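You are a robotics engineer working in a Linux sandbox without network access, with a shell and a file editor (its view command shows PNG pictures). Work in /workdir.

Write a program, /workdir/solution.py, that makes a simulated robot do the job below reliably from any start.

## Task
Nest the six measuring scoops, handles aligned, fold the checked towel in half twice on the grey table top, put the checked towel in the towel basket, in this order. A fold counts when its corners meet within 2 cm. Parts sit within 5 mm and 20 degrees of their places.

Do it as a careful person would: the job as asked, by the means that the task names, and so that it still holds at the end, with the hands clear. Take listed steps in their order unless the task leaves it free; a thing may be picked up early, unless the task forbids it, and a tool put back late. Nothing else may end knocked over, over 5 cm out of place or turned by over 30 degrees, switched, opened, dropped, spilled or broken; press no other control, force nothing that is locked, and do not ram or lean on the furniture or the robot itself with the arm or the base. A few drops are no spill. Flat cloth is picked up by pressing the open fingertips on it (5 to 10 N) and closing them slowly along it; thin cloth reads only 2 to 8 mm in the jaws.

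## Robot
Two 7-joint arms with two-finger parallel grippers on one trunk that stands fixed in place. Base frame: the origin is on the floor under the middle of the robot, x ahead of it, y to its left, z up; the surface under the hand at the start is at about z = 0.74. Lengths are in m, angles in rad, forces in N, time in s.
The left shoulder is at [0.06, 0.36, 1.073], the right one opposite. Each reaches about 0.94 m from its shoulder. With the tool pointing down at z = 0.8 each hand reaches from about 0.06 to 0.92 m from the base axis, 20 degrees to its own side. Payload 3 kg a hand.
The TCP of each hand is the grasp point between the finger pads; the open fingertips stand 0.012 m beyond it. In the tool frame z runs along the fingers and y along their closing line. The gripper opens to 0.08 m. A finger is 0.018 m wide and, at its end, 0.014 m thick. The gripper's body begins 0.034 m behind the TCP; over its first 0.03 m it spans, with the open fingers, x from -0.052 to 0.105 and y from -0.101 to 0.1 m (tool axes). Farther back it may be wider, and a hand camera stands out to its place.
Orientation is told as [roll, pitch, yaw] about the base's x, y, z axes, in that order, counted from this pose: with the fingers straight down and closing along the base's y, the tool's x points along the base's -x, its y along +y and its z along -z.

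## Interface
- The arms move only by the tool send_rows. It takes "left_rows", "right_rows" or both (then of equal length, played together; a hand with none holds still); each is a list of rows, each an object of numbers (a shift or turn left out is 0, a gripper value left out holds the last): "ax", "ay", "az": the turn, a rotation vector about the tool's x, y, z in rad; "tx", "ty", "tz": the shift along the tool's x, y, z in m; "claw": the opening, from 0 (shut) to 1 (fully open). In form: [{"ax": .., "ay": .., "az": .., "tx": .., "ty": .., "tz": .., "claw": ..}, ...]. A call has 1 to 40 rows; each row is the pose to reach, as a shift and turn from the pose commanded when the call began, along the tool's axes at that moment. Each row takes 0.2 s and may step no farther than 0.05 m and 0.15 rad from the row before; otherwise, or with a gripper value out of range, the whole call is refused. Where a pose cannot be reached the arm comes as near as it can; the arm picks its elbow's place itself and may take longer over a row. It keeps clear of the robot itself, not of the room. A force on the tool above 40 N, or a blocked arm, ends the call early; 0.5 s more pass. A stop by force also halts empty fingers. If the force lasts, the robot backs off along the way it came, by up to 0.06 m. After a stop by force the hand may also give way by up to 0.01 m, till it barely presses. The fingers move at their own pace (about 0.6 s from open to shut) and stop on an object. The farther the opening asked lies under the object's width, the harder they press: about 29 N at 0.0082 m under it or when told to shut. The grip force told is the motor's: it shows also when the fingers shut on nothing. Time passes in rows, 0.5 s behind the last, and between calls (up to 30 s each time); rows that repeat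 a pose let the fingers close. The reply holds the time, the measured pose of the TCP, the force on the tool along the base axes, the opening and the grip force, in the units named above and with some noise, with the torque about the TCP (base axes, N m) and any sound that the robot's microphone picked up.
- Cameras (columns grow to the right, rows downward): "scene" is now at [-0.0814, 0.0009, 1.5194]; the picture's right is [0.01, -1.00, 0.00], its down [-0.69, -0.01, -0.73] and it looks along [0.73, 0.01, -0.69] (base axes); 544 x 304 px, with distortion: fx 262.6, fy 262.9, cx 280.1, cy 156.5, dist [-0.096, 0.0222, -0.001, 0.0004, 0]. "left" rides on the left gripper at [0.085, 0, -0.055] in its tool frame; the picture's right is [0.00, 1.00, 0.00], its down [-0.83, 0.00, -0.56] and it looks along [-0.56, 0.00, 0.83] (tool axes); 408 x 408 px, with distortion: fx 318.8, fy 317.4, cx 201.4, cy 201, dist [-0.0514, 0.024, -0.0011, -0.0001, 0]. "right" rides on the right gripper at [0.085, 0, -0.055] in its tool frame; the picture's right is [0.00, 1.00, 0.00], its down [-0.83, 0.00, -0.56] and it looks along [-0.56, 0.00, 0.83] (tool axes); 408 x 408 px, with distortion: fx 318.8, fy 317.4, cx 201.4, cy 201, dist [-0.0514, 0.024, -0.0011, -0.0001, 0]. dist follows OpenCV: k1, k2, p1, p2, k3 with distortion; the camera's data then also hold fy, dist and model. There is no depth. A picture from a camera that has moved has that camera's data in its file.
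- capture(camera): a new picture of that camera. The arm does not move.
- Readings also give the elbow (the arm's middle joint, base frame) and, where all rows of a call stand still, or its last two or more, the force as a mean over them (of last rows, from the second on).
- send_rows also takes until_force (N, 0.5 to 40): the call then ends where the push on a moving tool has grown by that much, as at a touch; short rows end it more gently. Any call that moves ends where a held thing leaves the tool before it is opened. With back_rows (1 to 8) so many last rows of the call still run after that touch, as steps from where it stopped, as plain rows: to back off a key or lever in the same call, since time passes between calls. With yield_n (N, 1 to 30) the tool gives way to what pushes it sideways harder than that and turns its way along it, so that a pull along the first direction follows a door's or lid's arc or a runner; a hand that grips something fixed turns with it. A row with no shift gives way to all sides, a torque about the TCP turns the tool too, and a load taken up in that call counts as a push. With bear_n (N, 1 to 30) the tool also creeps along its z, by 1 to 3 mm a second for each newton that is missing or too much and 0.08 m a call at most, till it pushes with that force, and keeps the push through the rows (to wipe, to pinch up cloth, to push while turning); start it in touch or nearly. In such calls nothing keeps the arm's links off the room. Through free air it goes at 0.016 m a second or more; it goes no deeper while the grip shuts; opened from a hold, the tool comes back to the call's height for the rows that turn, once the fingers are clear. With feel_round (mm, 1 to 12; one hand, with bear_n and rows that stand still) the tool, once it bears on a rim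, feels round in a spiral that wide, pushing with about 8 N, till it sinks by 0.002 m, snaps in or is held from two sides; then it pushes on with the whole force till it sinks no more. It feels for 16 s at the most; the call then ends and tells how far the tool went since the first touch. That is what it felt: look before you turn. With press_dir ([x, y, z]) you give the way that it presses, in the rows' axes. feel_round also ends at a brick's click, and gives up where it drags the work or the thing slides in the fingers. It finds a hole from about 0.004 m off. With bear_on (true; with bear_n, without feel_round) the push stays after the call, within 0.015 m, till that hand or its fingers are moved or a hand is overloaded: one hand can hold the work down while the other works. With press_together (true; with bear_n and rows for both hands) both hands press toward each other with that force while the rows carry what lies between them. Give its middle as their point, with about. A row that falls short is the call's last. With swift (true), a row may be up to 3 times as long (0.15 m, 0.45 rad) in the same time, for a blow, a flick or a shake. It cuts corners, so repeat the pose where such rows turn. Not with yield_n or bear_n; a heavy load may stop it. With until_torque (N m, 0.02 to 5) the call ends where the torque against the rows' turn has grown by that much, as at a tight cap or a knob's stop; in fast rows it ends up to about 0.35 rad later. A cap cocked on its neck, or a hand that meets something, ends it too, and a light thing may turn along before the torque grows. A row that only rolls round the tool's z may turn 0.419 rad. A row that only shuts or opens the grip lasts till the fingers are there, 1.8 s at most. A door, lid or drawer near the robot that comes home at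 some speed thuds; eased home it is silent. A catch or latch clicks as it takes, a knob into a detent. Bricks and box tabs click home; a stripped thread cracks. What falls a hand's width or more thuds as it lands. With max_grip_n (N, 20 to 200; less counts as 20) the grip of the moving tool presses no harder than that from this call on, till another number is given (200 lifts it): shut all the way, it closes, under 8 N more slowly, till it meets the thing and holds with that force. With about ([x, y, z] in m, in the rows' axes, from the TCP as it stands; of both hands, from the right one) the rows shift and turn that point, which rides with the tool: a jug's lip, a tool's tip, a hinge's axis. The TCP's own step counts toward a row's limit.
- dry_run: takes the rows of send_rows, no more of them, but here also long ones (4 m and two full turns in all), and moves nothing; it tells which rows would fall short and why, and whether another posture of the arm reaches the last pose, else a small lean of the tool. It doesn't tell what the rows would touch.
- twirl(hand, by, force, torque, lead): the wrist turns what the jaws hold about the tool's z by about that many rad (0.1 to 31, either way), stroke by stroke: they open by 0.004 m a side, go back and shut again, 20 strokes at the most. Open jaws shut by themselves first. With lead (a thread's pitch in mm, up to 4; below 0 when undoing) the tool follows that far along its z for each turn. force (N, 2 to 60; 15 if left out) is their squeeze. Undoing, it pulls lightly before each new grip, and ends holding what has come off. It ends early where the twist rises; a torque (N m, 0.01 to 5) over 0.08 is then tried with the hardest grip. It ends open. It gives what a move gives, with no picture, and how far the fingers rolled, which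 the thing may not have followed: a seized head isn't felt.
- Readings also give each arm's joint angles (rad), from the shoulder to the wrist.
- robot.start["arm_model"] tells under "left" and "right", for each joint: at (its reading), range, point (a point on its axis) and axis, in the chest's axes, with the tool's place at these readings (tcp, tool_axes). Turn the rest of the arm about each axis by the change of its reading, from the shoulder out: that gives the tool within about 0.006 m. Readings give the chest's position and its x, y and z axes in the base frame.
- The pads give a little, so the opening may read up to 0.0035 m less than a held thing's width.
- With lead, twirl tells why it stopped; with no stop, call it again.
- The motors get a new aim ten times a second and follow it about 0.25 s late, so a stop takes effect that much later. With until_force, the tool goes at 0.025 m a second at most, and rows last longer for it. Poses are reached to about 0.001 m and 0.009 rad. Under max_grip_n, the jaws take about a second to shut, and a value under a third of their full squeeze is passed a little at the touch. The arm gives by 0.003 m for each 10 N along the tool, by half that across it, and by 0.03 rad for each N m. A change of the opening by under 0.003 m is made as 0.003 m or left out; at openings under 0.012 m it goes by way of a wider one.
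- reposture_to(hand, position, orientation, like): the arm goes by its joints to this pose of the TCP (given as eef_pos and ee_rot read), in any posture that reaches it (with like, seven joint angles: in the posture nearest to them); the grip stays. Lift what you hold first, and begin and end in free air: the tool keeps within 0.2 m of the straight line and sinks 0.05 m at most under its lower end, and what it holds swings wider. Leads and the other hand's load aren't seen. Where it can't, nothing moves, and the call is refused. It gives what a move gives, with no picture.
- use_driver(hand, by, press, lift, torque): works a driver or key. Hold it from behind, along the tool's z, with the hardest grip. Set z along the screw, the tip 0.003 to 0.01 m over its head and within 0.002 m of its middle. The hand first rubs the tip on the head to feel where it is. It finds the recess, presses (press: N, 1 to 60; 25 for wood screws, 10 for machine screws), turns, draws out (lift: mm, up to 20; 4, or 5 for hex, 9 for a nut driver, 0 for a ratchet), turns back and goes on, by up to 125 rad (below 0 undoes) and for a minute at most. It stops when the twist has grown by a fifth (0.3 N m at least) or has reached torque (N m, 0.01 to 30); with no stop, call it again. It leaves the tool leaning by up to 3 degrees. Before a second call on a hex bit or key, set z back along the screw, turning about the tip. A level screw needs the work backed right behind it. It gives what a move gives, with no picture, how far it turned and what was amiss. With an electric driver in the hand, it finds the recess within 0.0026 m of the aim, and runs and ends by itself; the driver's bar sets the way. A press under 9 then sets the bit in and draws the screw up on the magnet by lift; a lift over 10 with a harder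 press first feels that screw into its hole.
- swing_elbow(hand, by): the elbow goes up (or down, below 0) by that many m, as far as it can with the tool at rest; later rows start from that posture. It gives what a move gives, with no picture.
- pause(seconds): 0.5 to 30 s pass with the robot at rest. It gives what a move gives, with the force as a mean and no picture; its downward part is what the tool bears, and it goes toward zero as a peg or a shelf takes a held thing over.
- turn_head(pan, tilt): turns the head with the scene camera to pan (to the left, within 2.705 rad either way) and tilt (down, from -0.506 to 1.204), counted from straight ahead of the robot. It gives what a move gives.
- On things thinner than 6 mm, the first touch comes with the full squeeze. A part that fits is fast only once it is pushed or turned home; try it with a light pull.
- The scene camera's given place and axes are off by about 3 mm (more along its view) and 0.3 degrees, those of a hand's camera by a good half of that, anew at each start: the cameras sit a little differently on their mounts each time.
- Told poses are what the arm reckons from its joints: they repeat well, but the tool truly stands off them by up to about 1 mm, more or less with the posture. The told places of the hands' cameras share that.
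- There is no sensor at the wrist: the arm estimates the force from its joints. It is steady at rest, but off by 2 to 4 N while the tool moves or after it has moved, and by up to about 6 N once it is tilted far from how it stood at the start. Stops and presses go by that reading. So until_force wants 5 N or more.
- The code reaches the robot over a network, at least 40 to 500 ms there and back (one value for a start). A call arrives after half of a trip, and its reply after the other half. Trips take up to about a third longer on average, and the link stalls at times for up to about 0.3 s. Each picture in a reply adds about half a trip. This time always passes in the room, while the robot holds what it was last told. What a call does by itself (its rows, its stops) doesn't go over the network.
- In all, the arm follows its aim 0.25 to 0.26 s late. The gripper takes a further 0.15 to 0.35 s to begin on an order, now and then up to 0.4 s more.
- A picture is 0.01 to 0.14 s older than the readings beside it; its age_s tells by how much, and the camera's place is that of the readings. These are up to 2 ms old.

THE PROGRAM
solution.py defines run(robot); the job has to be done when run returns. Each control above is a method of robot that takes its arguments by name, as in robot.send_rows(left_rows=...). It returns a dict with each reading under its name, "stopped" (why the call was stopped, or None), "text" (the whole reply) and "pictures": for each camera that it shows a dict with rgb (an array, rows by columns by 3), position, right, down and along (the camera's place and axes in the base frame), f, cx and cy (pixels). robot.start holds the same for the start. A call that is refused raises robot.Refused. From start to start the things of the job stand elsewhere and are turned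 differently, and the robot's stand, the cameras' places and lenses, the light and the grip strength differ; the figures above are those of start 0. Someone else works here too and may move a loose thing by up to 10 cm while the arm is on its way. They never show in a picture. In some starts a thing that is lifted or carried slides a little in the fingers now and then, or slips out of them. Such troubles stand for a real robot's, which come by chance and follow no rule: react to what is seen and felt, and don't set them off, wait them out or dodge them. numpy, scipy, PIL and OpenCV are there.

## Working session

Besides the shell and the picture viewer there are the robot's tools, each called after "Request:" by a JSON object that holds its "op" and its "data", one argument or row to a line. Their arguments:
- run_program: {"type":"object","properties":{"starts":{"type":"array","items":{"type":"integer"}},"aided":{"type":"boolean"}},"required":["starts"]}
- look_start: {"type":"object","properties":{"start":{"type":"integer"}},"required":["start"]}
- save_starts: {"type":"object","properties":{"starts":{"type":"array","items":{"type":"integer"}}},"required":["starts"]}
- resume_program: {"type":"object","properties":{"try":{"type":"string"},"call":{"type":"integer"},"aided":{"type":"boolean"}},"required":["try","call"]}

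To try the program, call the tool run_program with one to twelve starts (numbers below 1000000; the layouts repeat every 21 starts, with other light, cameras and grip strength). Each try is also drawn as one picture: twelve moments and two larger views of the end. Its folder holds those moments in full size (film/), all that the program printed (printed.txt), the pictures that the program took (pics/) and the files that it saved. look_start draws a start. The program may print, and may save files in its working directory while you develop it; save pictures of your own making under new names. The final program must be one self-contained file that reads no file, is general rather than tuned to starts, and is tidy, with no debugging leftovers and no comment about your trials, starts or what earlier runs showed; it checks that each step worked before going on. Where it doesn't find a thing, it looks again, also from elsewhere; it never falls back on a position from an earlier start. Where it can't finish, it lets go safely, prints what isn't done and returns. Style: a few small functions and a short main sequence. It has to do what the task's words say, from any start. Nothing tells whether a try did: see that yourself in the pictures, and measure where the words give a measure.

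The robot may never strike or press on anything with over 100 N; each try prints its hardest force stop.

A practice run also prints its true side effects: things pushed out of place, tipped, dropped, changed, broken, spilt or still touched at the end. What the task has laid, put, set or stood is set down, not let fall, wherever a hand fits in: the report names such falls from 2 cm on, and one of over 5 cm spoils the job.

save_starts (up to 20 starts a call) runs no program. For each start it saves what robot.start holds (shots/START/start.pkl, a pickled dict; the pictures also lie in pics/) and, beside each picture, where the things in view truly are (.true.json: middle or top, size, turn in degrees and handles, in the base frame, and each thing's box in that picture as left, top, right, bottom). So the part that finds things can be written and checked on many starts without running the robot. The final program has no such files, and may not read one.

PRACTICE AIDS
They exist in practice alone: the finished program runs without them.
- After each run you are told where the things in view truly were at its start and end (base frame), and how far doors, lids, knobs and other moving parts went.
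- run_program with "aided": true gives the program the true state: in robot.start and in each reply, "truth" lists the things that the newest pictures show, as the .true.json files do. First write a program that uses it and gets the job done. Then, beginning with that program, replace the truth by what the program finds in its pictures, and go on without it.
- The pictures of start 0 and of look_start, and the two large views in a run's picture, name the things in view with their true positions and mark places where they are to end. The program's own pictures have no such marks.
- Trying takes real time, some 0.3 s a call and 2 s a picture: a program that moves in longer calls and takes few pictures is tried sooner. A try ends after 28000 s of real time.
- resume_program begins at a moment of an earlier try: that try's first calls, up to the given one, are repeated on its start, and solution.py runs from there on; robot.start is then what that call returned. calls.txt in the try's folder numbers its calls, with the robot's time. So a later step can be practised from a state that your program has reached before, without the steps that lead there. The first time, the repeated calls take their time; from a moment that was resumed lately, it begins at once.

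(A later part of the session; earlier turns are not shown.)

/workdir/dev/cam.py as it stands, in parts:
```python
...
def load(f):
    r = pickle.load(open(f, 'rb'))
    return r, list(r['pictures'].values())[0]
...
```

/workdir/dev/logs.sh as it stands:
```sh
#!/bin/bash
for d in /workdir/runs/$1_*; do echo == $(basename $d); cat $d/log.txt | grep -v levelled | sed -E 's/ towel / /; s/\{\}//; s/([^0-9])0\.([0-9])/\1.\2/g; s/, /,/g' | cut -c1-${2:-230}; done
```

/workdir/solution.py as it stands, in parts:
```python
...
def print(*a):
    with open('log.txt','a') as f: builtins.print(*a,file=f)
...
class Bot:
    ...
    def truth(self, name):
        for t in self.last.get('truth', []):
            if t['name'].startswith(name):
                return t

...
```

View /workdir/dev/m.png

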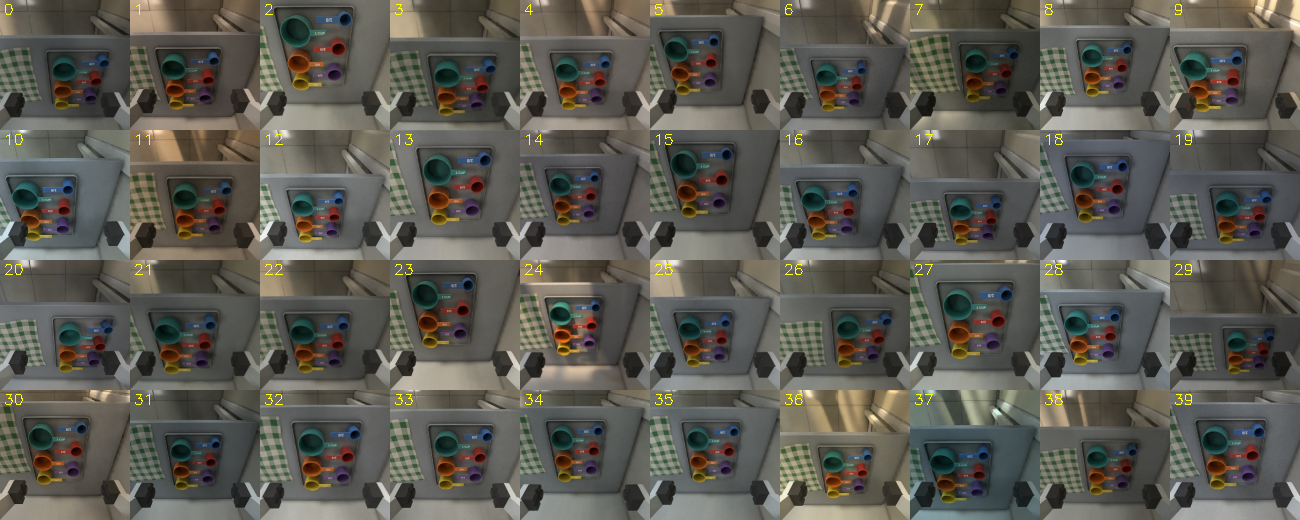

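Request:
{"op": "run_program", "data": {
  "starts": [37,24,11,18,10,29,36,7],
  "aided": true
}}

```text
start 37: the program crashed; ended at 4 s after 6 calls; force stops 0; side effects: none; picture: runs/024_start37/film.png
truly, at the start (base frame, m): orange measuring scoop middle [0.735, 0.281, 0.769], turned 90.0 degrees; yellow measuring scoop middle [0.835, 0.276, 0.769], turned 90.0 degrees; purple measuring scoop middle [0.785, 0.358, 0.769], turned -90.0 degrees; red measuring scoop middle [0.677, 0.362, 0.769], turned -90.0 degrees; blue measuring scoop middle [0.589, 0.373, 0.768], turned -90.0 degrees; checked towel middle [0.732, -0.063, 0.741], its own corners [[0.587, 0.168, 0.741], [0.557, -0.254, 0.741], [0.871, -0.287, 0.741], [0.902, 0.135, 0.742]], 100% lying open; grey table top top [0.78, -0.06, 0.74], turned -90.0 degrees; towel basket top [0.723, -0.44, 0.744], turned -90.0 degrees; door lever middle [0.389, 0.622, 1.021], turned to -0.0 degrees (shut 0.0, open 40.0); teal measuring scoop middle [0.625, 0.285, 0.769], turned 90.0 degrees; draining tray middle [0.723, 0.315, 0.747], turned -90.0 degrees
truly, at the end (base frame, m): orange measuring scoop middle [0.735, 0.281, 0.769], turned 90.0 degrees; yellow measuring scoop middle [0.835, 0.276, 0.769], turned 90.0 degrees; purple measuring scoop middle [0.785, 0.358, 0.769], turned -90.0 degrees; red measuring scoop middle [0.677, 0.362, 0.769], turned -90.0 degrees; blue measuring scoop middle [0.589, 0.373, 0.768], turned -90.0 degrees; checked towel middle [0.732, -0.063, 0.741], its own corners [[0.587, 0.168, 0.741], [0.557, -0.254, 0.741], [0.871, -0.287, 0.741], [0.902, 0.135, 0.742]], 100% lying open; grey table top top [0.78, -0.06, 0.74], turned -90.0 degrees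; towel basket top [0.723, -0.44, 0.744], turned -90.0 degrees; teal measuring scoop middle [0.625, 0.285, 0.769], turned 90.0 degrees; draining tray middle [0.723, 0.315, 0.747], turned -90.0 degrees; door lever middle [0.389, 0.622, 1.021], turned to -0.0 degrees (shut 0.0, open 40.0)
truly, parts that move: door lever turns from 0 (shut) to 40 (open) degrees: -0 at the start, -0 to -0 on the way, -0 at the end
Traceback (most recent call last):
  File "solution.py", line 342, in run
    scoops(b,yt)
    ~~~~~~^^^^^^
  File "solution.py", line 314, in scoops
    tr=[strue(b,i) for i in range(6)]; C,A,_=tr[0]
        ~~~~~^^^^^
  File "solution.py", line 309, in strue
    t=b.truth(SC[i][0]); a=np.radians(t['yaw']); return np.array(t['middle'][:2])-(SC[i][1]/2-SC[i][2])*d2(a),a,t['middle'][2]
                                                                 ~^^^^^^^^^^
KeyError: 'middle'

start 24: the program crashed; ended at 4 s after 6 calls; force stops 0; side effects: none; picture: runs/024_start24/film.png
truly, at the start (base frame, m): orange measuring scoop middle [0.735, 0.281, 0.769], turned 90.0 degrees; yellow measuring scoop middle [0.835, 0.276, 0.769], turned 90.0 degrees; purple measuring scoop middle [0.785, 0.358, 0.769], turned -90.0 degrees; red measuring scoop middle [0.677, 0.362, 0.769], turned -90.0 degrees; blue measuring scoop middle [0.589, 0.373, 0.768], turned -90.0 degrees; checked towel middle [0.726, -0.04, 0.741], its own corners [[0.548, 0.167, 0.741], [0.581, -0.255, 0.741], [0.897, -0.241, 0.741], [0.864, 0.181, 0.742]], 100% lying open; grey table top top [0.78, -0.06, 0.74], turned -90.0 degrees; towel basket top [0.723, -0.44, 0.744], turned -90.0 degrees; door lever middle [0.389, 0.622, 1.021], turned to -0.0 degrees (shut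 0.0, open 40.0); teal measuring scoop middle [0.625, 0.285, 0.769], turned 90.0 degrees; towel basket middle [0.723, -0.44, 0.76], turned -90.0 degrees; draining tray middle [0.723, 0.315, 0.747], turned -90.0 degrees
truly, at the end (base frame, m): orange measuring scoop middle [0.735, 0.281, 0.769], turned 90.0 degrees; yellow measuring scoop middle [0.835, 0.276, 0.769], turned 90.0 degrees; purple measuring scoop middle [0.785, 0.358, 0.769], turned -90.0 degrees; red measuring scoop middle [0.677, 0.362, 0.769], turned -90.0 degrees; blue measuring scoop middle [0.589, 0.373, 0.768], turned -90.0 degrees; checked towel middle [0.726, -0.04, 0.741], its own corners [[0.548, 0.167, 0.741], [0.581, -0.255, 0.741], [0.897, -0.241, 0.741], [0.864, 0.181, 0.742]], 100% lying open; grey table top top [0.78, -0.06, 0.74], turned -90.0 degrees; towel basket top [0.723, -0.44, 0.744], turned -90.0 degrees; teal measuring scoop middle [0.625, 0.285, 0.769], turned 90.0 degrees; draining tray middle [0.723, 0.315, 0.747], turned -90.0 degrees; door lever middle [0.389, 0.622, 1.021], turned to -0.0 degrees (shut 0.0, open 40.0)
truly, parts that move: door lever turns from 0 (shut) to 40 (open) degrees: -0 at the start, -0 to -0 on the way, -0 at the end
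Traceback (most recent call last):
  File "solution.py", line 342, in run
    scoops(b,yt)
    ~~~~~~^^^^^^
  File "solution.py", line 314, in scoops
    tr=[strue(b,i) for i in range(6)]; C,A,_=tr[0]
        ~~~~~^^^^^
  File "solution.py", line 309, in strue
    t=b.truth(SC[i][0]); a=np.radians(t['yaw']); return np.array(t['middle'][:2])-(SC[i][1]/2-SC[i][2])*d2(a),a,t['middle'][2]
                                                                 ~^^^^^^^^^^
KeyError: 'middle'

start 11: the program crashed; ended at 4 s after 6 calls; force stops 0; side effects: none; picture: runs/024_start11/film.png
truly, at the start (base frame, m): orange measuring scoop middle [0.735, 0.231, 0.769], turned 90.0 degrees; yellow measuring scoop middle [0.835, 0.226, 0.769], turned 90.0 degrees; purple measuring scoop middle [0.785, 0.308, 0.769], turned -90.0 degrees; red measuring scoop middle [0.677, 0.312, 0.769], turned -90.0 degrees; blue measuring scoop middle [0.589, 0.323, 0.768], turned -90.0 degrees; checked towel middle [0.709, -0.113, 0.741], its own corners [[0.544, 0.104, 0.741], [0.551, -0.319, 0.741], [0.868, -0.324, 0.741], [0.86, 0.099, 0.742]], 100% lying open; grey table top top [0.78, -0.11, 0.74], turned -90.0 degrees; towel basket top [0.723, -0.49, 0.744], turned -90.0 degrees; teal measuring scoop middle [0.625, 0.235, 0.769], turned 90.0 degrees; door lever middle [0.389, 0.572, 1.021], turned to -0.0 degrees (shut 0.0, open 40.0); draining tray middle [0.723, 0.265, 0.747], turned -90.0 degrees
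truly, at the end (base frame, m): orange measuring scoop middle [0.735, 0.231, 0.769], turned 90.0 degrees; yellow measuring scoop middle [0.835, 0.226, 0.769], turned 90.0 degrees; purple measuring scoop middle [0.785, 0.308, 0.769], turned -90.0 degrees; red measuring scoop middle [0.677, 0.312, 0.769], turned -90.0 degrees; blue measuring scoop middle [0.589, 0.323, 0.768], turned -90.0 degrees; checked towel middle [0.709, -0.113, 0.741], its own corners [[0.544, 0.104, 0.741], [0.551, -0.319, 0.741], [0.868, -0.324, 0.741], [0.86, 0.099, 0.742]], 100% lying open; grey table top top [0.78, -0.11, 0.74], turned -90.0 degrees; towel basket top [0.723, -0.49, 0.744], turned -90.0 degrees; teal measuring scoop middle [0.625, 0.235, 0.769], turned 90.0 degrees; draining tray middle [0.723, 0.265, 0.747], turned -90.0 degrees; door lever middle [0.389, 0.572, 1.021], turned to -0.0 degrees (shut 0.0, open 40.0)
truly, parts that move: door lever turns from 0 (shut) to 40 (open) degrees: -0 at the start, -0 to -0 on the way, -0 at the end
Traceback (most recent call last):
  File "solution.py", line 342, in run
    scoops(b,yt)
    ~~~~~~^^^^^^
  File "solution.py", line 314, in scoops
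    tr=[strue(b,i) for i in range(6)]; C,A,_=tr[0]
        ~~~~~^^^^^
  File "solution.py", line 309, in strue
    t=b.truth(SC[i][0]); a=np.radians(t['yaw']); return np.array(t['middle'][:2])-(SC[i][1]/2-SC[i][2])*d2(a),a,t['middle'][2]
                                                                 ~^^^^^^^^^^
KeyError: 'middle'

start 18: the program crashed; ended at 6 s after 6 calls; force stops 0; side effects: none; picture: runs/024_start18/film.png
truly, at the start (base frame, m): orange measuring scoop middle [0.735, 0.281, 0.769], turned 90.0 degrees; yellow measuring scoop middle [0.835, 0.276, 0.769], turned 90.0 degrees; purple measuring scoop middle [0.785, 0.358, 0.769], turned -90.0 degrees; red measuring scoop middle [0.677, 0.362, 0.769], turned -90.0 degrees; blue measuring scoop middle [0.589, 0.373, 0.768], turned -90.0 degrees; checked towel middle [0.707, -0.066, 0.741], its own corners [[0.516, 0.128, 0.741], [0.577, -0.291, 0.741], [0.891, -0.255, 0.741], [0.83, 0.164, 0.742]], 100% lying open; grey table top top [0.78, -0.06, 0.74], turned -90.0 degrees; towel basket top [0.723, -0.44, 0.744], turned -90.0 degrees; teal measuring scoop middle [0.625, 0.285, 0.769], turned 90.0 degrees; door lever middle [0.389, 0.622, 1.021], turned to -0.0 degrees (shut 0.0, open 40.0); draining tray middle [0.723, 0.315, 0.747], turned -90.0 degrees
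truly, at the end (base frame, m): orange measuring scoop middle [0.735, 0.281, 0.769], turned 90.0 degrees; yellow measuring scoop middle [0.835, 0.276, 0.769], turned 90.0 degrees; purple measuring scoop middle [0.785, 0.358, 0.769], turned -90.0 degrees; red measuring scoop middle [0.677, 0.362, 0.769], turned -90.0 degrees; blue measuring scoop middle [0.589, 0.373, 0.768], turned -90.0 degrees; checked towel middle [0.707, -0.066, 0.741], its own corners [[0.516, 0.128, 0.741], [0.577, -0.291, 0.741], [0.891, -0.255, 0.741], [0.83, 0.164, 0.742]], 100% lying open; grey table top top [0.78, -0.06, 0.74], turned -90.0 degrees; towel basket top [0.723, -0.44, 0.744], turned -90.0 degrees; teal measuring scoop middle [0.625, 0.285, 0.769], turned 90.0 degrees; draining tray middle [0.723, 0.315, 0.747], turned -90.0 degrees; door lever middle [0.389, 0.622, 1.021], turned to -0.0 degrees (shut 0.0, open 40.0)
truly, parts that move: door lever turns from 0 (shut) to 40 (open) degrees: -0 at the start, -0 to -0 on the way, -0 at the end
Traceback (most recent call last):
  File "solution.py", line 342, in run
    scoops(b,yt)
    ~~~~~~^^^^^^
  File "solution.py", line 314, in scoops
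    tr=[strue(b,i) for i in range(6)]; C,A,_=tr[0]
        ~~~~~^^^^^
  File "solution.py", line 309, in strue
    t=b.truth(SC[i][0]); a=np.radians(t['yaw']); return np.array(t['middle'][:2])-(SC[i][1]/2-SC[i][2])*d2(a),a,t['middle'][2]
                                                                 ~^^^^^^^^^^
KeyError: 'middle'

start 10: the program crashed; ended at 5 s after 6 calls; force stops 0; side effects: none; picture: runs/024_start10/film.png
truly, at the start (base frame, m): orange measuring scoop middle [0.735, 0.231, 0.769], turned 90.0 degrees; yellow measuring scoop middle [0.835, 0.227, 0.769], turned 90.0 degrees; purple measuring scoop middle [0.785, 0.308, 0.769], turned -90.0 degrees; red measuring scoop middle [0.677, 0.312, 0.769], turned -90.0 degrees; blue measuring scoop middle [0.589, 0.323, 0.768], turned -90.0 degrees; checked towel middle [0.696, -0.115, 0.741], its own corners [[0.52, 0.094, 0.741], [0.549, -0.329, 0.741], [0.865, -0.317, 0.741], [0.836, 0.105, 0.742]], 100% lying open; grey table top top [0.78, -0.11, 0.74], turned -90.0 degrees; towel basket top [0.723, -0.49, 0.744], turned -90.0 degrees; door lever middle [0.389, 0.572, 1.021], turned to -0.0 degrees (shut 0.0, open 40.0); teal measuring scoop middle [0.625, 0.236, 0.769], turned 90.0 degrees; draining tray middle [0.723, 0.265, 0.747], turned -90.0 degrees; towel basket middle [0.723, -0.49, 0.76], turned -90.0 degrees
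truly, at the end (base frame, m): orange measuring scoop middle [0.735, 0.231, 0.769], turned 90.0 degrees; yellow measuring scoop middle [0.835, 0.227, 0.769], turned 90.0 degrees; purple measuring scoop middle [0.785, 0.308, 0.769], turned -90.0 degrees; red measuring scoop middle [0.677, 0.312, 0.769], turned -90.0 degrees; blue measuring scoop middle [0.589, 0.323, 0.768], turned -90.0 degrees; checked towel middle [0.696, -0.115, 0.741], its own corners [[0.52, 0.094, 0.741], [0.549, -0.329, 0.741], [0.865, -0.317, 0.741], [0.836, 0.105, 0.742]], 100% lying open; grey table top top [0.78, -0.11, 0.74], turned -90.0 degrees; towel basket top [0.723, -0.49, 0.744], turned -90.0 degrees; teal measuring scoop middle [0.625, 0.236, 0.769], turned 90.0 degrees; draining tray middle [0.723, 0.265, 0.747], turned -90.0 degrees; door lever middle [0.389, 0.572, 1.021], turned to -0.0 degrees (shut 0.0, open 40.0)
truly, parts that move: door lever turns from 0 (shut) to 40 (open) degrees: -0 at the start, -0 to -0 on the way, -0 at the end
Traceback (most recent call last):
  File "solution.py", line 342, in run
    scoops(b,yt)
    ~~~~~~^^^^^^
  File "solution.py", line 314, in scoops
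    tr=[strue(b,i) for i in range(6)]; C,A,_=tr[0]
        ~~~~~^^^^^
  File "solution.py", line 309, in strue
    t=b.truth(SC[i][0]); a=np.radians(t['yaw']); return np.array(t['middle'][:2])-(SC[i][1]/2-SC[i][2])*d2(a),a,t['middle'][2]
                                                                 ~^^^^^^^^^^
KeyError: 'middle'

start 29: the program crashed; ended at 4 s after 6 calls; force stops 0; side effects: none; picture: runs/024_start29/film.png
truly, at the start (base frame, m): orange measuring scoop middle [0.735, 0.381, 0.769], turned 90.0 degrees; yellow measuring scoop middle [0.835, 0.377, 0.769], turned 90.0 degrees; purple measuring scoop middle [0.785, 0.458, 0.769], turned -90.0 degrees; red measuring scoop middle [0.677, 0.462, 0.769], turned -90.0 degrees; blue measuring scoop middle [0.589, 0.473, 0.768], turned -90.0 degrees; checked towel middle [0.767, 0.025, 0.741], its own corners [[0.6, 0.241, 0.741], [0.611, -0.182, 0.741], [0.927, -0.184, 0.741], [0.916, 0.239, 0.742]], 100% lying open; grey table top top [0.78, 0.04, 0.74], turned -90.0 degrees; towel basket top [0.723, -0.34, 0.744], turned -90.0 degrees; door lever middle [0.389, 0.722, 1.021], turned to -0.0 degrees (shut 0.0, open 40.0); teal measuring scoop middle [0.625, 0.386, 0.769], turned 90.0 degrees
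truly, at the end (base frame, m): orange measuring scoop middle [0.735, 0.381, 0.769], turned 90.0 degrees; yellow measuring scoop middle [0.835, 0.377, 0.769], turned 90.0 degrees; purple measuring scoop middle [0.785, 0.458, 0.769], turned -90.0 degrees; red measuring scoop middle [0.677, 0.462, 0.769], turned -90.0 degrees; blue measuring scoop middle [0.589, 0.473, 0.768], turned -90.0 degrees; checked towel middle [0.767, 0.025, 0.741], its own corners [[0.6, 0.241, 0.741], [0.611, -0.182, 0.741], [0.927, -0.184, 0.741], [0.916, 0.239, 0.742]], 100% lying open; grey table top top [0.78, 0.04, 0.74], turned -90.0 degrees; towel basket top [0.723, -0.34, 0.744], turned -90.0 degrees; teal measuring scoop middle [0.625, 0.386, 0.769], turned 90.0 degrees; draining tray middle [0.723, 0.415, 0.747], turned -90.0 degrees; door lever middle [0.389, 0.722, 1.021], turned to -0.0 degrees (shut 0.0, open 40.0); towel basket middle [0.723, -0.34, 0.76], turned -90.0 degrees
truly, parts that move: door lever turns from 0 (shut) to 40 (open) degrees: -0 at the start, -0 to -0 on the way, -0 at the end
Traceback (most recent call last):
  File "solution.py", line 342, in run
    scoops(b,yt)
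    ~~~~~~^^^^^^
  File "solution.py", line 314, in scoops
    tr=[strue(b,i) for i in range(6)]; C,A,_=tr[0]
        ~~~~~^^^^^
  File "solution.py", line 309, in strue
    t=b.truth(SC[i][0]); a=np.radians(t['yaw']); return np.array(t['middle'][:2])-(SC[i][1]/2-SC[i][2])*d2(a),a,t['middle'][2]
                                                                 ~^^^^^^^^^^
KeyError: 'middle'

start 36: the program crashed; ended at 4 s after 6 calls; force stops 0; side effects: none; picture: runs/024_start36/film.png
truly, at the start (base frame, m): orange measuring scoop middle [0.735, 0.281, 0.769], turned 90.0 degrees; yellow measuring scoop middle [0.835, 0.276, 0.769], turned 90.0 degrees; purple measuring scoop middle [0.785, 0.358, 0.769], turned -90.0 degrees; red measuring scoop middle [0.677, 0.362, 0.769], turned -90.0 degrees; blue measuring scoop middle [0.589, 0.373, 0.768], turned -90.0 degrees; checked towel middle [0.733, -0.043, 0.741], its own corners [[0.551, 0.16, 0.741], [0.592, -0.261, 0.741], [0.908, -0.241, 0.741], [0.867, 0.181, 0.742]], 100% lying open; grey table top top [0.78, -0.06, 0.74], turned -90.0 degrees; towel basket top [0.723, -0.44, 0.744], turned -90.0 degrees; door lever middle [0.389, 0.622, 1.021], turned to -0.0 degrees (shut 0.0, open 40.0); teal measuring scoop middle [0.625, 0.285, 0.769], turned 90.0 degrees; draining tray middle [0.723, 0.315, 0.747], turned -90.0 degrees
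truly, at the end (base frame, m): orange measuring scoop middle [0.735, 0.281, 0.769], turned 90.0 degrees; yellow measuring scoop middle [0.835, 0.276, 0.769], turned 90.0 degrees; purple measuring scoop middle [0.785, 0.358, 0.769], turned -90.0 degrees; red measuring scoop middle [0.677, 0.362, 0.769], turned -90.0 degrees; blue measuring scoop middle [0.589, 0.373, 0.768], turned -90.0 degrees; checked towel middle [0.733, -0.043, 0.741], its own corners [[0.551, 0.16, 0.741], [0.592, -0.261, 0.741], [0.908, -0.241, 0.741], [0.867, 0.181, 0.742]], 100% lying open; grey table top top [0.78, -0.06, 0.74], turned -90.0 degrees; towel basket top [0.723, -0.44, 0.744], turned -90.0 degrees; teal measuring scoop middle [0.625, 0.285, 0.769], turned 90.0 degrees; draining tray middle [0.723, 0.315, 0.747], turned -90.0 degrees; door lever middle [0.389, 0.622, 1.021], turned to -0.0 degrees (shut 0.0, open 40.0)
truly, parts that move: door lever turns from 0 (shut) to 40 (open) degrees: -0 at the start, -0 to -0 on the way, -0 at the end
Traceback (most recent call last):
  File "solution.py", line 342, in run
    scoops(b,yt)
    ~~~~~~^^^^^^
  File "solution.py", line 314, in scoops
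    tr=[strue(b,i) for i in range(6)]; C,A,_=tr[0]
        ~~~~~^^^^^
  File "solution.py", line 309, in strue
    t=b.truth(SC[i][0]); a=np.radians(t['yaw']); return np.array(t['middle'][:2])-(SC[i][1]/2-SC[i][2])*d2(a),a,t['middle'][2]
                                                                 ~^^^^^^^^^^
KeyError: 'middle'

start 7: the program crashed; ended at 4 s after 6 calls; force stops 0; side effects: none; picture: runs/024_start7/film.png
truly, at the start (base frame, m): orange measuring scoop middle [0.735, 0.381, 0.769], turned 90.0 degrees; yellow measuring scoop middle [0.835, 0.377, 0.769], turned 90.0 degrees; purple measuring scoop middle [0.785, 0.458, 0.769], turned -90.0 degrees; red measuring scoop middle [0.677, 0.462, 0.769], turned -90.0 degrees; blue measuring scoop middle [0.589, 0.473, 0.768], turned -90.0 degrees; checked towel middle [0.706, 0.058, 0.741], its own corners [[0.524, 0.261, 0.741], [0.566, -0.16, 0.741], [0.881, -0.139, 0.741], [0.839, 0.282, 0.742]], 100% lying open; grey table top top [0.78, 0.04, 0.74], turned -90.0 degrees; towel basket top [0.723, -0.34, 0.744], turned -90.0 degrees; teal measuring scoop middle [0.625, 0.386, 0.769], turned 90.0 degrees; towel basket middle [0.723, -0.34, 0.76], turned -90.0 degrees; door lever middle [0.389, 0.722, 1.021], turned to -0.0 degrees (shut 0.0, open 40.0); draining tray middle [0.723, 0.415, 0.747], turned -90.0 degrees
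truly, at the end (base frame, m): orange measuring scoop middle [0.735, 0.381, 0.769], turned 90.0 degrees; yellow measuring scoop middle [0.835, 0.377, 0.769], turned 90.0 degrees; purple measuring scoop middle [0.785, 0.458, 0.769], turned -90.0 degrees; red measuring scoop middle [0.677, 0.462, 0.769], turned -90.0 degrees; blue measuring scoop middle [0.589, 0.473, 0.768], turned -90.0 degrees; checked towel middle [0.706, 0.058, 0.741], its own corners [[0.524, 0.261, 0.741], [0.566, -0.16, 0.741], [0.881, -0.139, 0.741], [0.839, 0.282, 0.742]], 100% lying open; grey table top top [0.78, 0.04, 0.74], turned -90.0 degrees; towel basket top [0.723, -0.34, 0.744], turned -90.0 degrees; teal measuring scoop middle [0.625, 0.386, 0.769], turned 90.0 degrees; draining tray middle [0.723, 0.415, 0.747], turned -90.0 degrees; door lever middle [0.389, 0.722, 1.021], turned to -0.0 degrees (shut 0.0, open 40.0); towel basket middle [0.723, -0.34, 0.76], turned -90.0 degrees
truly, parts that move: door lever turns from 0 (shut) to 40 (open) degrees: -0 at the start, -0 to -0 on the way, -0 at the end
Traceback (most recent call last):
  File "solution.py", line 342, in run
    scoops(b,yt)
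    ~~~~~~^^^^^^
  File "solution.py", line 314, in scoops
    tr=[strue(b,i) for i in range(6)]; C,A,_=tr[0]
        ~~~~~^^^^^
  File "solution.py", line 309, in strue
    t=b.truth(SC[i][0]); a=np.radians(t['yaw']); return np.array(t['middle'][:2])-(SC[i][1]/2-SC[i][2])*d2(a),a,t['middle'][2]
                                                                 ~^^^^^^^^^^
KeyError: 'middle'
```

```bash
cd /workdir && dev/logs.sh 024 150 | grep -vE "^  (up|near)|^up|^slid"
```

```text
== 024_start10
== 024_start11
== 024_start18
== 024_start24
== 024_start29
== 024_start36
== 024_start37
== 024_start7cat: /workdir/runs/024_start10/log.txt: No such file or directory
cat: /workdir/runs/024_start11/log.txt: No such file or directory
cat: /workdir/runs/024_start18/log.txt: No such file or directory
cat: /workdir/runs/024_start24/log.txt: No such file or directory
cat: /workdir/runs/024_start29/log.txt: No such file or directory
cat: /workdir/runs/024_start36/log.txt: No such file or directory
cat: /workdir/runs/024_start37/log.txt: No such file or directory
cat: /workdir/runs/024_start7/log.txt: No such file or directory
```

```bash
cd /workdir && python3 -c "
import pickle,glob
r=pickle.load(open(glob.glob('runs/024_start7/v04*')[0],'rb'))
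for t in r['truth']: print(t)
print(pickle.load(open('shots/0/start.pkl','rb')).keys())
"
cat > dev/mock.py <<'E'
"""Kinematic stand-in: plays rows perfectly and returns stored pictures and truth."""
import pickle,glob,sys,runpy,os,numpy as np
from scipy.spatial.transform import Rotation as Rot
DOWN=np.diag([-1.,1,-1])
class Refused(Exception): pass
class Mock:
    Refused=Refused
    def __init__(s):
        s.start=pickle.load(open('/workdir/shots/7/start.pkl','rb'))
        s.start['truth']=pickle.load(open(glob.glob('/workdir/runs/024_start7/v03*')[0],'rb'))['truth']
        s.r=dict(s.start); s.n=0
    def send_rows(s,**kw):
        r=dict(s.r); r['stopped']=None; r['pictures']={}
        for h in ('left','right'):
            rows=kw.get(h+'_rows')
            if not rows: continue
            assert 1<=len(rows)<=40,len(rows)
            p0=np.array(r[h+'_eef_pos']); R0=Rot.from_euler('xyz',r[h+'_ee_rot']).as_matrix()@DOWN; p,R=p0,R0
            for w in rows:
                assert all(type(v) is float for v in w.values()),w
                q=p0+R0@[w.get(k,0) for k in('tx','ty','tz')]; Q=R0@Rot.from_rotvec([w.get(k,0) for k in('ax','ay','az')]).as_matrix()
                assert np.linalg.norm(q-p)<=0.05 and Rot.from_matrix(R.T@Q).magnitude()<=0.15,('step',np.linalg.norm(q-p),Rot.from_matrix(R.T@Q).magnitude())
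                p,R=q,Q
                if 'claw' in w: assert 0<=w['claw']<=1; r[h+'_grip_width']=0.08*w['claw']
            r[h+'_eef_pos']=p.tolist(); r[h+'_ee_rot']=Rot.from_matrix(R@DOWN).as_euler('xyz').tolist()
        r['clock']+=0.2*len(rows or kw.get('left_rows'))+0.7; s.r=r; s.n+=1; return r
    def pause(s,seconds): return s.r
    def capture(s,camera): return dict(stopped=None,text='',truth=s.start['truth'],pictures={camera:s.start['pictures'][camera]})
os.makedirs('/tmp/mock',exist_ok=True); os.chdir('/tmp/mock'); os.system('rm -f /tmp/mock/*')
m=Mock(); runpy.run_path('/workdir/solution.py')['run'](m); print('ok',m.n,'calls',m.r['clock'],'s')
E
```

```text
{'name': 'orange measuring scoop', 'centre': [0.735, 0.381, 0.769], 'size': [0.126, 0.078, 0.05], 'yaw': 90.0, 'tilt': 0, 'foot_top_z': [0.744, 0.794]}
{'name': 'yellow measuring scoop', 'centre': [0.835, 0.377, 0.769], 'size': [0.118, 0.067, 0.05], 'yaw': 90.0, 'tilt': 0, 'foot_top_z': [0.744, 0.794]}
{'name': 'purple measuring scoop', 'centre': [0.785, 0.458, 0.769], 'size': [0.111, 0.057, 0.049], 'yaw': -90.0, 'tilt': 0, 'foot_top_z': [0.744, 0.793]}
{'name': 'red measuring scoop', 'centre': [0.677, 0.462, 0.769], 'size': [0.103, 0.046, 0.049], 'yaw': -90.0, 'tilt': 0, 'foot_top_z': [0.744, 0.793]}
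{'name': 'blue measuring scoop', 'centre': [0.589, 0.473, 0.768], 'size': [0.096, 0.036, 0.049], 'yaw': -90.0, 'tilt': 0, 'foot_top_z': [0.744, 0.793]}
{'name': 'checked towel', 'centre': [0.706, 0.058, 0.741], 'corners': [[0.566, -0.16, 0.741], [0.881, -0.139, 0.741], [0.839, 0.282, 0.742], [0.524, 0.261, 0.741]], 'top_z': 0.743, 'own_corners': [[0.524, 0.261, 0.741], [0.566, -0.16, 0.741], [0.881, -0.139, 0.741], [0.839, 0.282, 0.742]], 'lies_open': 1.0}
{'name': 'grey table top', 'top': [0.78, 0.04, 0.74], 'size': [1.26, 0.515], 'yaw': -90.0}
{'name': 'towel basket', 'top': [0.723, -0.34, 0.744], 'size': [0.244, 0.274], 'yaw': -90.0}
{'name': 'teal measuring scoop', 'centre': [0.625, 0.386, 0.769], 'size': [0.133, 0.088, 0.05], 'yaw': 90.0, 'tilt': 0, 'foot_top_z': [0.744, 0.794]}
{'name': 'draining tray', 'centre': [0.723, 0.415, 0.747], 'size': [0.24, 0.33, 0.014], 'yaw': -90.0, 'tilt': 0, 'foot_top_z': [0.74, 0.754]}
{'name': 'door lever', 'centre': [0.389, 0.722, 1.021], 'handles': [[0.358, 0.644, 1.022]], 'moves': 'turns', 'axis': [0.0, -1.0, 0.0], 'pivot': [0.428, 0.702, 1.02], 'now': -0.0, 'shut_open': [0.0, 40.0]}
{'name': 'towel basket', 'centre': [0.723, -0.34, 0.76], 'size': [0.25, 0.28, 0.04], 'yaw': -90.0, 'tilt': 0, 'foot_top_z': [0.74, 0.78]}
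dict_keys(['stopped', 'text', 'clock', 'left_eef_pos', 'left_ee_rot', 'left_force', 'left_torque', 'left_grip_width', 'left_gripper_force', 'left_joint angles', 'left_elbow', 'right_eef_pos', 'right_ee_rot', 'right_force', 'right_torque', 'right_grip_width', 'right_gripper_force', 'right_joint angles', 'right_elbow', 'chest position', 'chest axes', 'head pan, tilt', 'pictures', 'arm_model'])
```

```bash
cd /workdir && ls && ls dev && cat dev/lib0.py && cat dev/lib1.py
```

```text
dev
pics
runs
shots
solution.py
start0
build.py
cam.py
e1.py
e10.py
e11.py
e12.py
e13.py
e14.py
e15.py
e2.py
e3.py
e4.py
e5.py
e6.py
e7.py
e8.py
e9.py
ik.py
k1.py
left_a.png
lib0.py
lib1.py
lib2.py
lib3.py
list.py
logs.sh
m.png
mock.py
mont.py
right_a.png
scenes_a.png
scenes_b.png
show.sh
import pickle, time
import cv2
import numpy as np
from scipy.spatial.transform import Rotation as Rot, Slerp

import builtins
def print(*a):
    with open('log.txt','a') as f: builtins.print(*a,file=f)
DOWN = np.diag([-1.0, 1.0, -1.0])
np.set_printoptions(precision=4, suppress=True, linewidth=160)

def rpy(roll=0, pitch=0, yaw=0):
    return Rot.from_euler('xyz', [roll, pitch, yaw]).as_matrix() @ DOWN

class Bot:
    def __init__(self, robot):
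        self.robot = robot
        self.last = robot.start
        self.n = 0
        self.log = []
    def call(self, name, **kw):
        r = getattr(self.robot, name)(**kw)
        if 'left_eef_pos' in r:
            self.last = r
            self.k=getattr(self,'k',0)+1
            with open('arm.txt','a') as f: builtins.print('%.1f'%r['clock'],name,*[np.round(r[h+k],2).tolist() for h in ('left','right') for k in ('_eef_pos','_ee_rot','_elbow','_joint angles')],file=f)
        if r.get('stopped'):
            print('STOP', name, r['stopped'])
        return r
    def pose(self, h):
        return np.array(self.last[h + '_eef_pos']), rpy(*self.last[h + '_ee_rot'])
    def info(self, h, tag=''):
        r = self.last
        print(tag, 't=%.1f' % r['clock'], h, r[h + '_eef_pos'], r[h + '_ee_rot'], 'F', r[h + '_force'], 'w', r[h + '_grip_width'], r[h + '_gripper_force'], 'elb', r[h + '_elbow'], 'q', r[h + '_joint angles'])
    def rows(self, h, poses):
        p0, R0 = self.pose(h)
        out = []
        for p, R, claw in poses:
            t = R0.T @ (np.asarray(p) - p0)
            a = Rot.from_matrix(R0.T @ R).as_rotvec()
            row = dict(zip(('tx', 'ty', 'tz', 'ax', 'ay', 'az'), map(float, [*t, *a])))
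            if claw is not None:
                row['claw'] = float(claw)
            out.append(row)
        return out
    def play(self, paths, **kw):
        n = max(len(v) for v in paths.values())
        paths = {h: v + [v[-1]] * (n - len(v)) for h, v in paths.items()}
        r = None
        for i in range(0, n, 40):
            r = self.call('send_rows', **{h + '_rows': self.rows(h, v[i:i + 40]) for h, v in paths.items()}, **kw)
            miss=max(np.linalg.norm((self.pose(h)[0]-v[min(i+39,n-1)][0])[:2 if 'bear_n' in kw else 3]) for h,v in paths.items())
            if miss>0.007 and not r['stopped']: print('MISS %.3f n=%d'%(miss,n), ' '.join(l for l in r['text'].splitlines() if not l.startswith(('left_','right_','clock','chest','head','left joints','right joints','stops so'))) [:600].replace('\n',' | '))
            if r['stopped']:
                break
        return r
    def line(self, a, b, n, claw=None):
        s = Slerp([0, 1], Rot.from_matrix([a[1], b[1]]))
        return [(np.asarray(a[0]) + (np.asarray(b[0]) - a[0]) * (i / n), s(i / n).as_matrix(), claw) for i in range(1, n + 1)]
    def steps(self, a, b, step):
        return int(max(1, np.ceil(np.linalg.norm(np.asarray(b[0]) - a[0]) / step), np.ceil(Rot.from_matrix(a[1].T @ b[1]).magnitude() / 0.13)))
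    def go(self, step=0.04, claw=None, opts={}, **goals):
        # goals: hand=[(p,R),...]
        goals = {h: (g if isinstance(g, list) else [g]) for h, g in goals.items()}
        cur = {h: self.pose(h) for h in goals}
        paths = {h: [] for h in goals}
        for k in range(max(len(g) for g in goals.values())):
            nxt = {h: g[min(k, len(g) - 1)] for h, g in goals.items()}
            n = max(self.steps(cur[h], nxt[h], step) for h in goals)
            for h in goals:
                paths[h] += self.line(cur[h], nxt[h], n, claw)
            cur = nxt
        return self.play(paths, **opts)
    def grip(self, hands, claw, n=1, **kw):
        return self.call('send_rows', **{h + '_rows': [{'claw': float(c)} for c in (np.linspace(self.last[h + '_grip_width'] / 0.08, claw, n + 1)[1:].clip(0, 1))] for h in hands}, **kw)
    def look(self, cam, tag=''):
        r = self.call('capture', camera=cam)
        pic = r['pictures'][cam]
        self.n += 1
        with open('v%02d_%s_%s.pkl' % (self.n, cam, tag), 'wb') as f:
            pickle.dump({k: v for k, v in r.items()}, f)
        return pic
    def truth(self, name):
        for t in self.last.get('truth', []):
            if t['name'].startswith(name):
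                return t

def tw(b, tag=''):
    t=b.truth('checked')
    if t:
        c=np.array(t['own_corners'])
        d=lambda i,j: round(1000*np.linalg.norm(c[i]-c[j]))
        print('  ',tag,'towel', t['own_corners'], t['top_z'], t['lies_open'], 'd03 %d d12 %d d01 %d d23 %d d02 %d d13 %d'%(d(0,3),d(1,2),d(0,1),d(2,3),d(0,2),d(1,3)), {k:v for k,v in t.items() if k not in ('own_corners','top_z','lies_open','name','box','corners','centre')})
        return c
def brief(b,hs,tag=''):
    r=b.last
    print(tag,'t=%.1f'%r['clock'],*[(h[0],r[h+'_eef_pos'],r[h+'_ee_rot'],'F',r[h+'_force'],'w',r[h+'_grip_width']) for h in hs])
def pinch(b, spec, opening=0.04, force=8, z=0.762, n=10):
    # spec: hand -> (xy, R, shift_xy)
    b.go(claw=opening/0.08, **{h:([*s[0],z+0.04],s[1]) for h,s in spec.items()})
    b.go(step=0.02, **{h:([*s[0],z],s[1]) for h,s in spec.items()})
    b.call('send_rows', bear_n=force, **{h+'_rows':[{}]*8 for h in spec})
    brief(b,spec,'pressed')
    b.play({h:[(b.pose(h)[0],s[1],None)]*4 for h,s in spec.items()},bear_n=force)
    brief(b,spec,'levelled')
    paths={}
    for h,s in spec.items():
        p,R=b.pose(h)
        paths[h]=[(p+np.array([*s[2],0])*min(1,i/n),s[1],max(0,opening/0.08*(1-i/n))) for i in range(1,n+3)]
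    b.play(paths,bear_n=force)
    brief(b,spec,'pinched')
    if b.last['stopped']:
        b.call('send_rows', **{h+'_rows':[{'claw':0.0}]*3 for h in spec})
        brief(b,spec,'again')

def rot(axis,a): return Rot.from_rotvec(np.array(axis,float)*a).as_matrix()
def slide(b,h,at,yaw0,to,yaw1,force=6):
    b.go(claw=1,**{h:[([*at,0.80],rpy(yaw=yaw0)),([*at,0.765],rpy(yaw=yaw0))]})
    b.call('send_rows', bear_n=force, **{h+'_rows':[{}]*8})
    p,R=b.pose(h)
    b.play({h:b.line((p,R),([*to,p[2]],rpy(yaw=yaw1)),24)},bear_n=force)
    b.go(**{h:(b.pose(h)[0]+[0,0,0.06],b.pose(h)[1])})
def fold1(b,m=0.02,op=0.05):
    H=('left','right')
    c = tw(b)
    A=(c[0,:2]+c[3,:2])/2; B=(c[1,:2]+c[2,:2])/2
    u=(A-B)/np.linalg.norm(A-B); yaw=np.arctan2(-u[0],u[1])
    Y=1.55
    pinch(b,{'left':(A-m*u,rpy(yaw=yaw+Y),0*u),'right':(B+m*u,rpy(yaw=yaw-Y),0*u)},opening=op,force=8)
    half=np.linalg.norm(b.pose('left')[0]-b.pose('right')[0])/2
    yc=(A+B)[1]/2
    def both(x,z,pitch):
        Ry=rot([0,1,0],pitch)
        return {'left':([x,yc+half,z],Ry@rpy(yaw=Y)),'right':([x,yc-half,z],Ry@rpy(yaw=-Y))}
    b.go(step=0.03,**{h:[(b.pose(h)[0]+[0,0,0.16],b.pose(h)[1]),both(0.76,0.91,0.0)[h]] for h in H})
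    b.go(step=0.02,**both(0.575,0.762,-0.25))
    b.grip(H,0.4,n=3)
    b.go(step=0.015,**{h:[(b.pose(h)[0]+[-0.035,0,0.0],b.pose(h)[1]),(b.pose(h)[0]+[-0.04,0,0.04],b.pose(h)[1])] for h in H})
    return tw(b,'fold1')
def variant(robot):
    import zlib
    keys={KEYS}
    return keys.get(tuple(robot.start['left_eef_pos']),0)
H=('left','right')
def unit(v): return v/np.linalg.norm(v)
def d2(a): return np.array([np.cos(a),np.sin(a)])
def ang(v): return np.arctan2(v[1],v[0])
def wid(b,tag=''): print(tag,'t=%.1f'%b.last['clock'],'w',b.last['left_grip_width'],b.last['right_grip_width'])
def pinch2(b, spec, opening, force=8, n=5):
    b.go(claw=opening/0.08, **{h:([*s[0],0.80],s[1]) for h,s in spec.items()})
    b.go(step=0.02, **{h:([*s[0],0.762],s[1]) for h,s in spec.items()})
    b.call('send_rows', bear_n=force, **{h+'_rows':[{}]*6 for h in spec})
    b.play({h:[(np.array([*s[0],b.pose(h)[0][2]]),s[1],None)]*3 for h,s in spec.items()},bear_n=force)
    brief(b,spec,'levelled')
    b.play({h:[(b.pose(h)[0],s[1],max(0,opening/0.08*(1-i/n))) for i in range(1,n+2)] for h,s in spec.items()},bear_n=force)
    wid(b,'pinched')
    if b.last['stopped']:
        b.call('send_rows', **{h+'_rows':[{'claw':0.0}]*3 for h in spec})
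        wid(b,'again')
def ori(yaw,tilt=0.0,toward=0.0):
    # fingertips lean toward azimuth `toward`
    return rot([np.sin(toward),-np.cos(toward),0],tilt)@rpy(yaw=yaw)
def report(b,tag):
    t=b.truth('checked'); c=np.array(t['own_corners']); m=c.mean(0)
    dm=max(np.linalg.norm(c[i]-c[j]) for i in range(4) for j in range(i))
    print('RES',tag,'max %d'%(1000*dm),'mean',m.round(3),'rel',np.round((c-m)*1000).astype(int).tolist(),'top',t['top_z'],'open',t['lies_open'])
    return c
XE=0.5125
def slide2(b,pts,tos,yaws,turn,force=7):
    b.go(claw=0.5,**{h:[([*pts[h],0.81],rpy(yaw=yaws[h])),([*pts[h],0.763],rpy(yaw=yaws[h]))] for h in pts})
    b.call('send_rows', bear_n=force, **{h+'_rows':[{}]*6 for h in pts})
    n=max(4,int(max(np.linalg.norm(pts[h]-tos[h]) for h in pts)/0.008))
    b.play({h:b.line(b.pose(h),([*tos[h],b.pose(h)[0][2]],rpy(yaw=yaws[h]+turn)),n) for h in pts},bear_n=force)
    b.go(**{h:(b.pose(h)[0]+[0,0,0.06],b.pose(h)[1]) for h in pts})
def tipN(y,dx,dz,w,th,yaw):
    zt=np.array([np.sin(th),0,-np.cos(th)]); yt=np.array([np.cos(th),0,np.sin(th)])
    return np.array([XE+dx,y,0.74+dz])-0.012*zt+w/2*yt, ori(yaw,th)
def facegrip(b,ys,yaws,th,look=True):
    W=0.08; low=-(W*np.sin(th)-0.008)
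    def at(dx,dz,w=W): return {h:tipN(ys[h],dx,dz,w,th,yaws[h]) for h in ys}
    b.go(claw=1,**at(-0.055,0.03))
    b.go(step=0.02,**{h:[at(-0.055,low)[h],at(-0.004,low)[h]] for h in ys})
    brief(b,ys,'under')
    if look: [b.look(h,'under') for h in ys]
    b.go(step=0.01,**at(-0.003,0.002))
    if look: [b.look(h,'risen') for h in ys]
    b.play({h:[(*at(-0.003,0.002,w)[h],w/0.08) for w in (0.07,0.06,0.05,0.04,0.03,0.02)]+[(*at(-0.003,0.002,0.02)[h],0.0)]*2 for h in ys})
    wid(b,'face'); brief(b,ys,'face')
    if look: [b.look(h,'shut') for h in ys]
```

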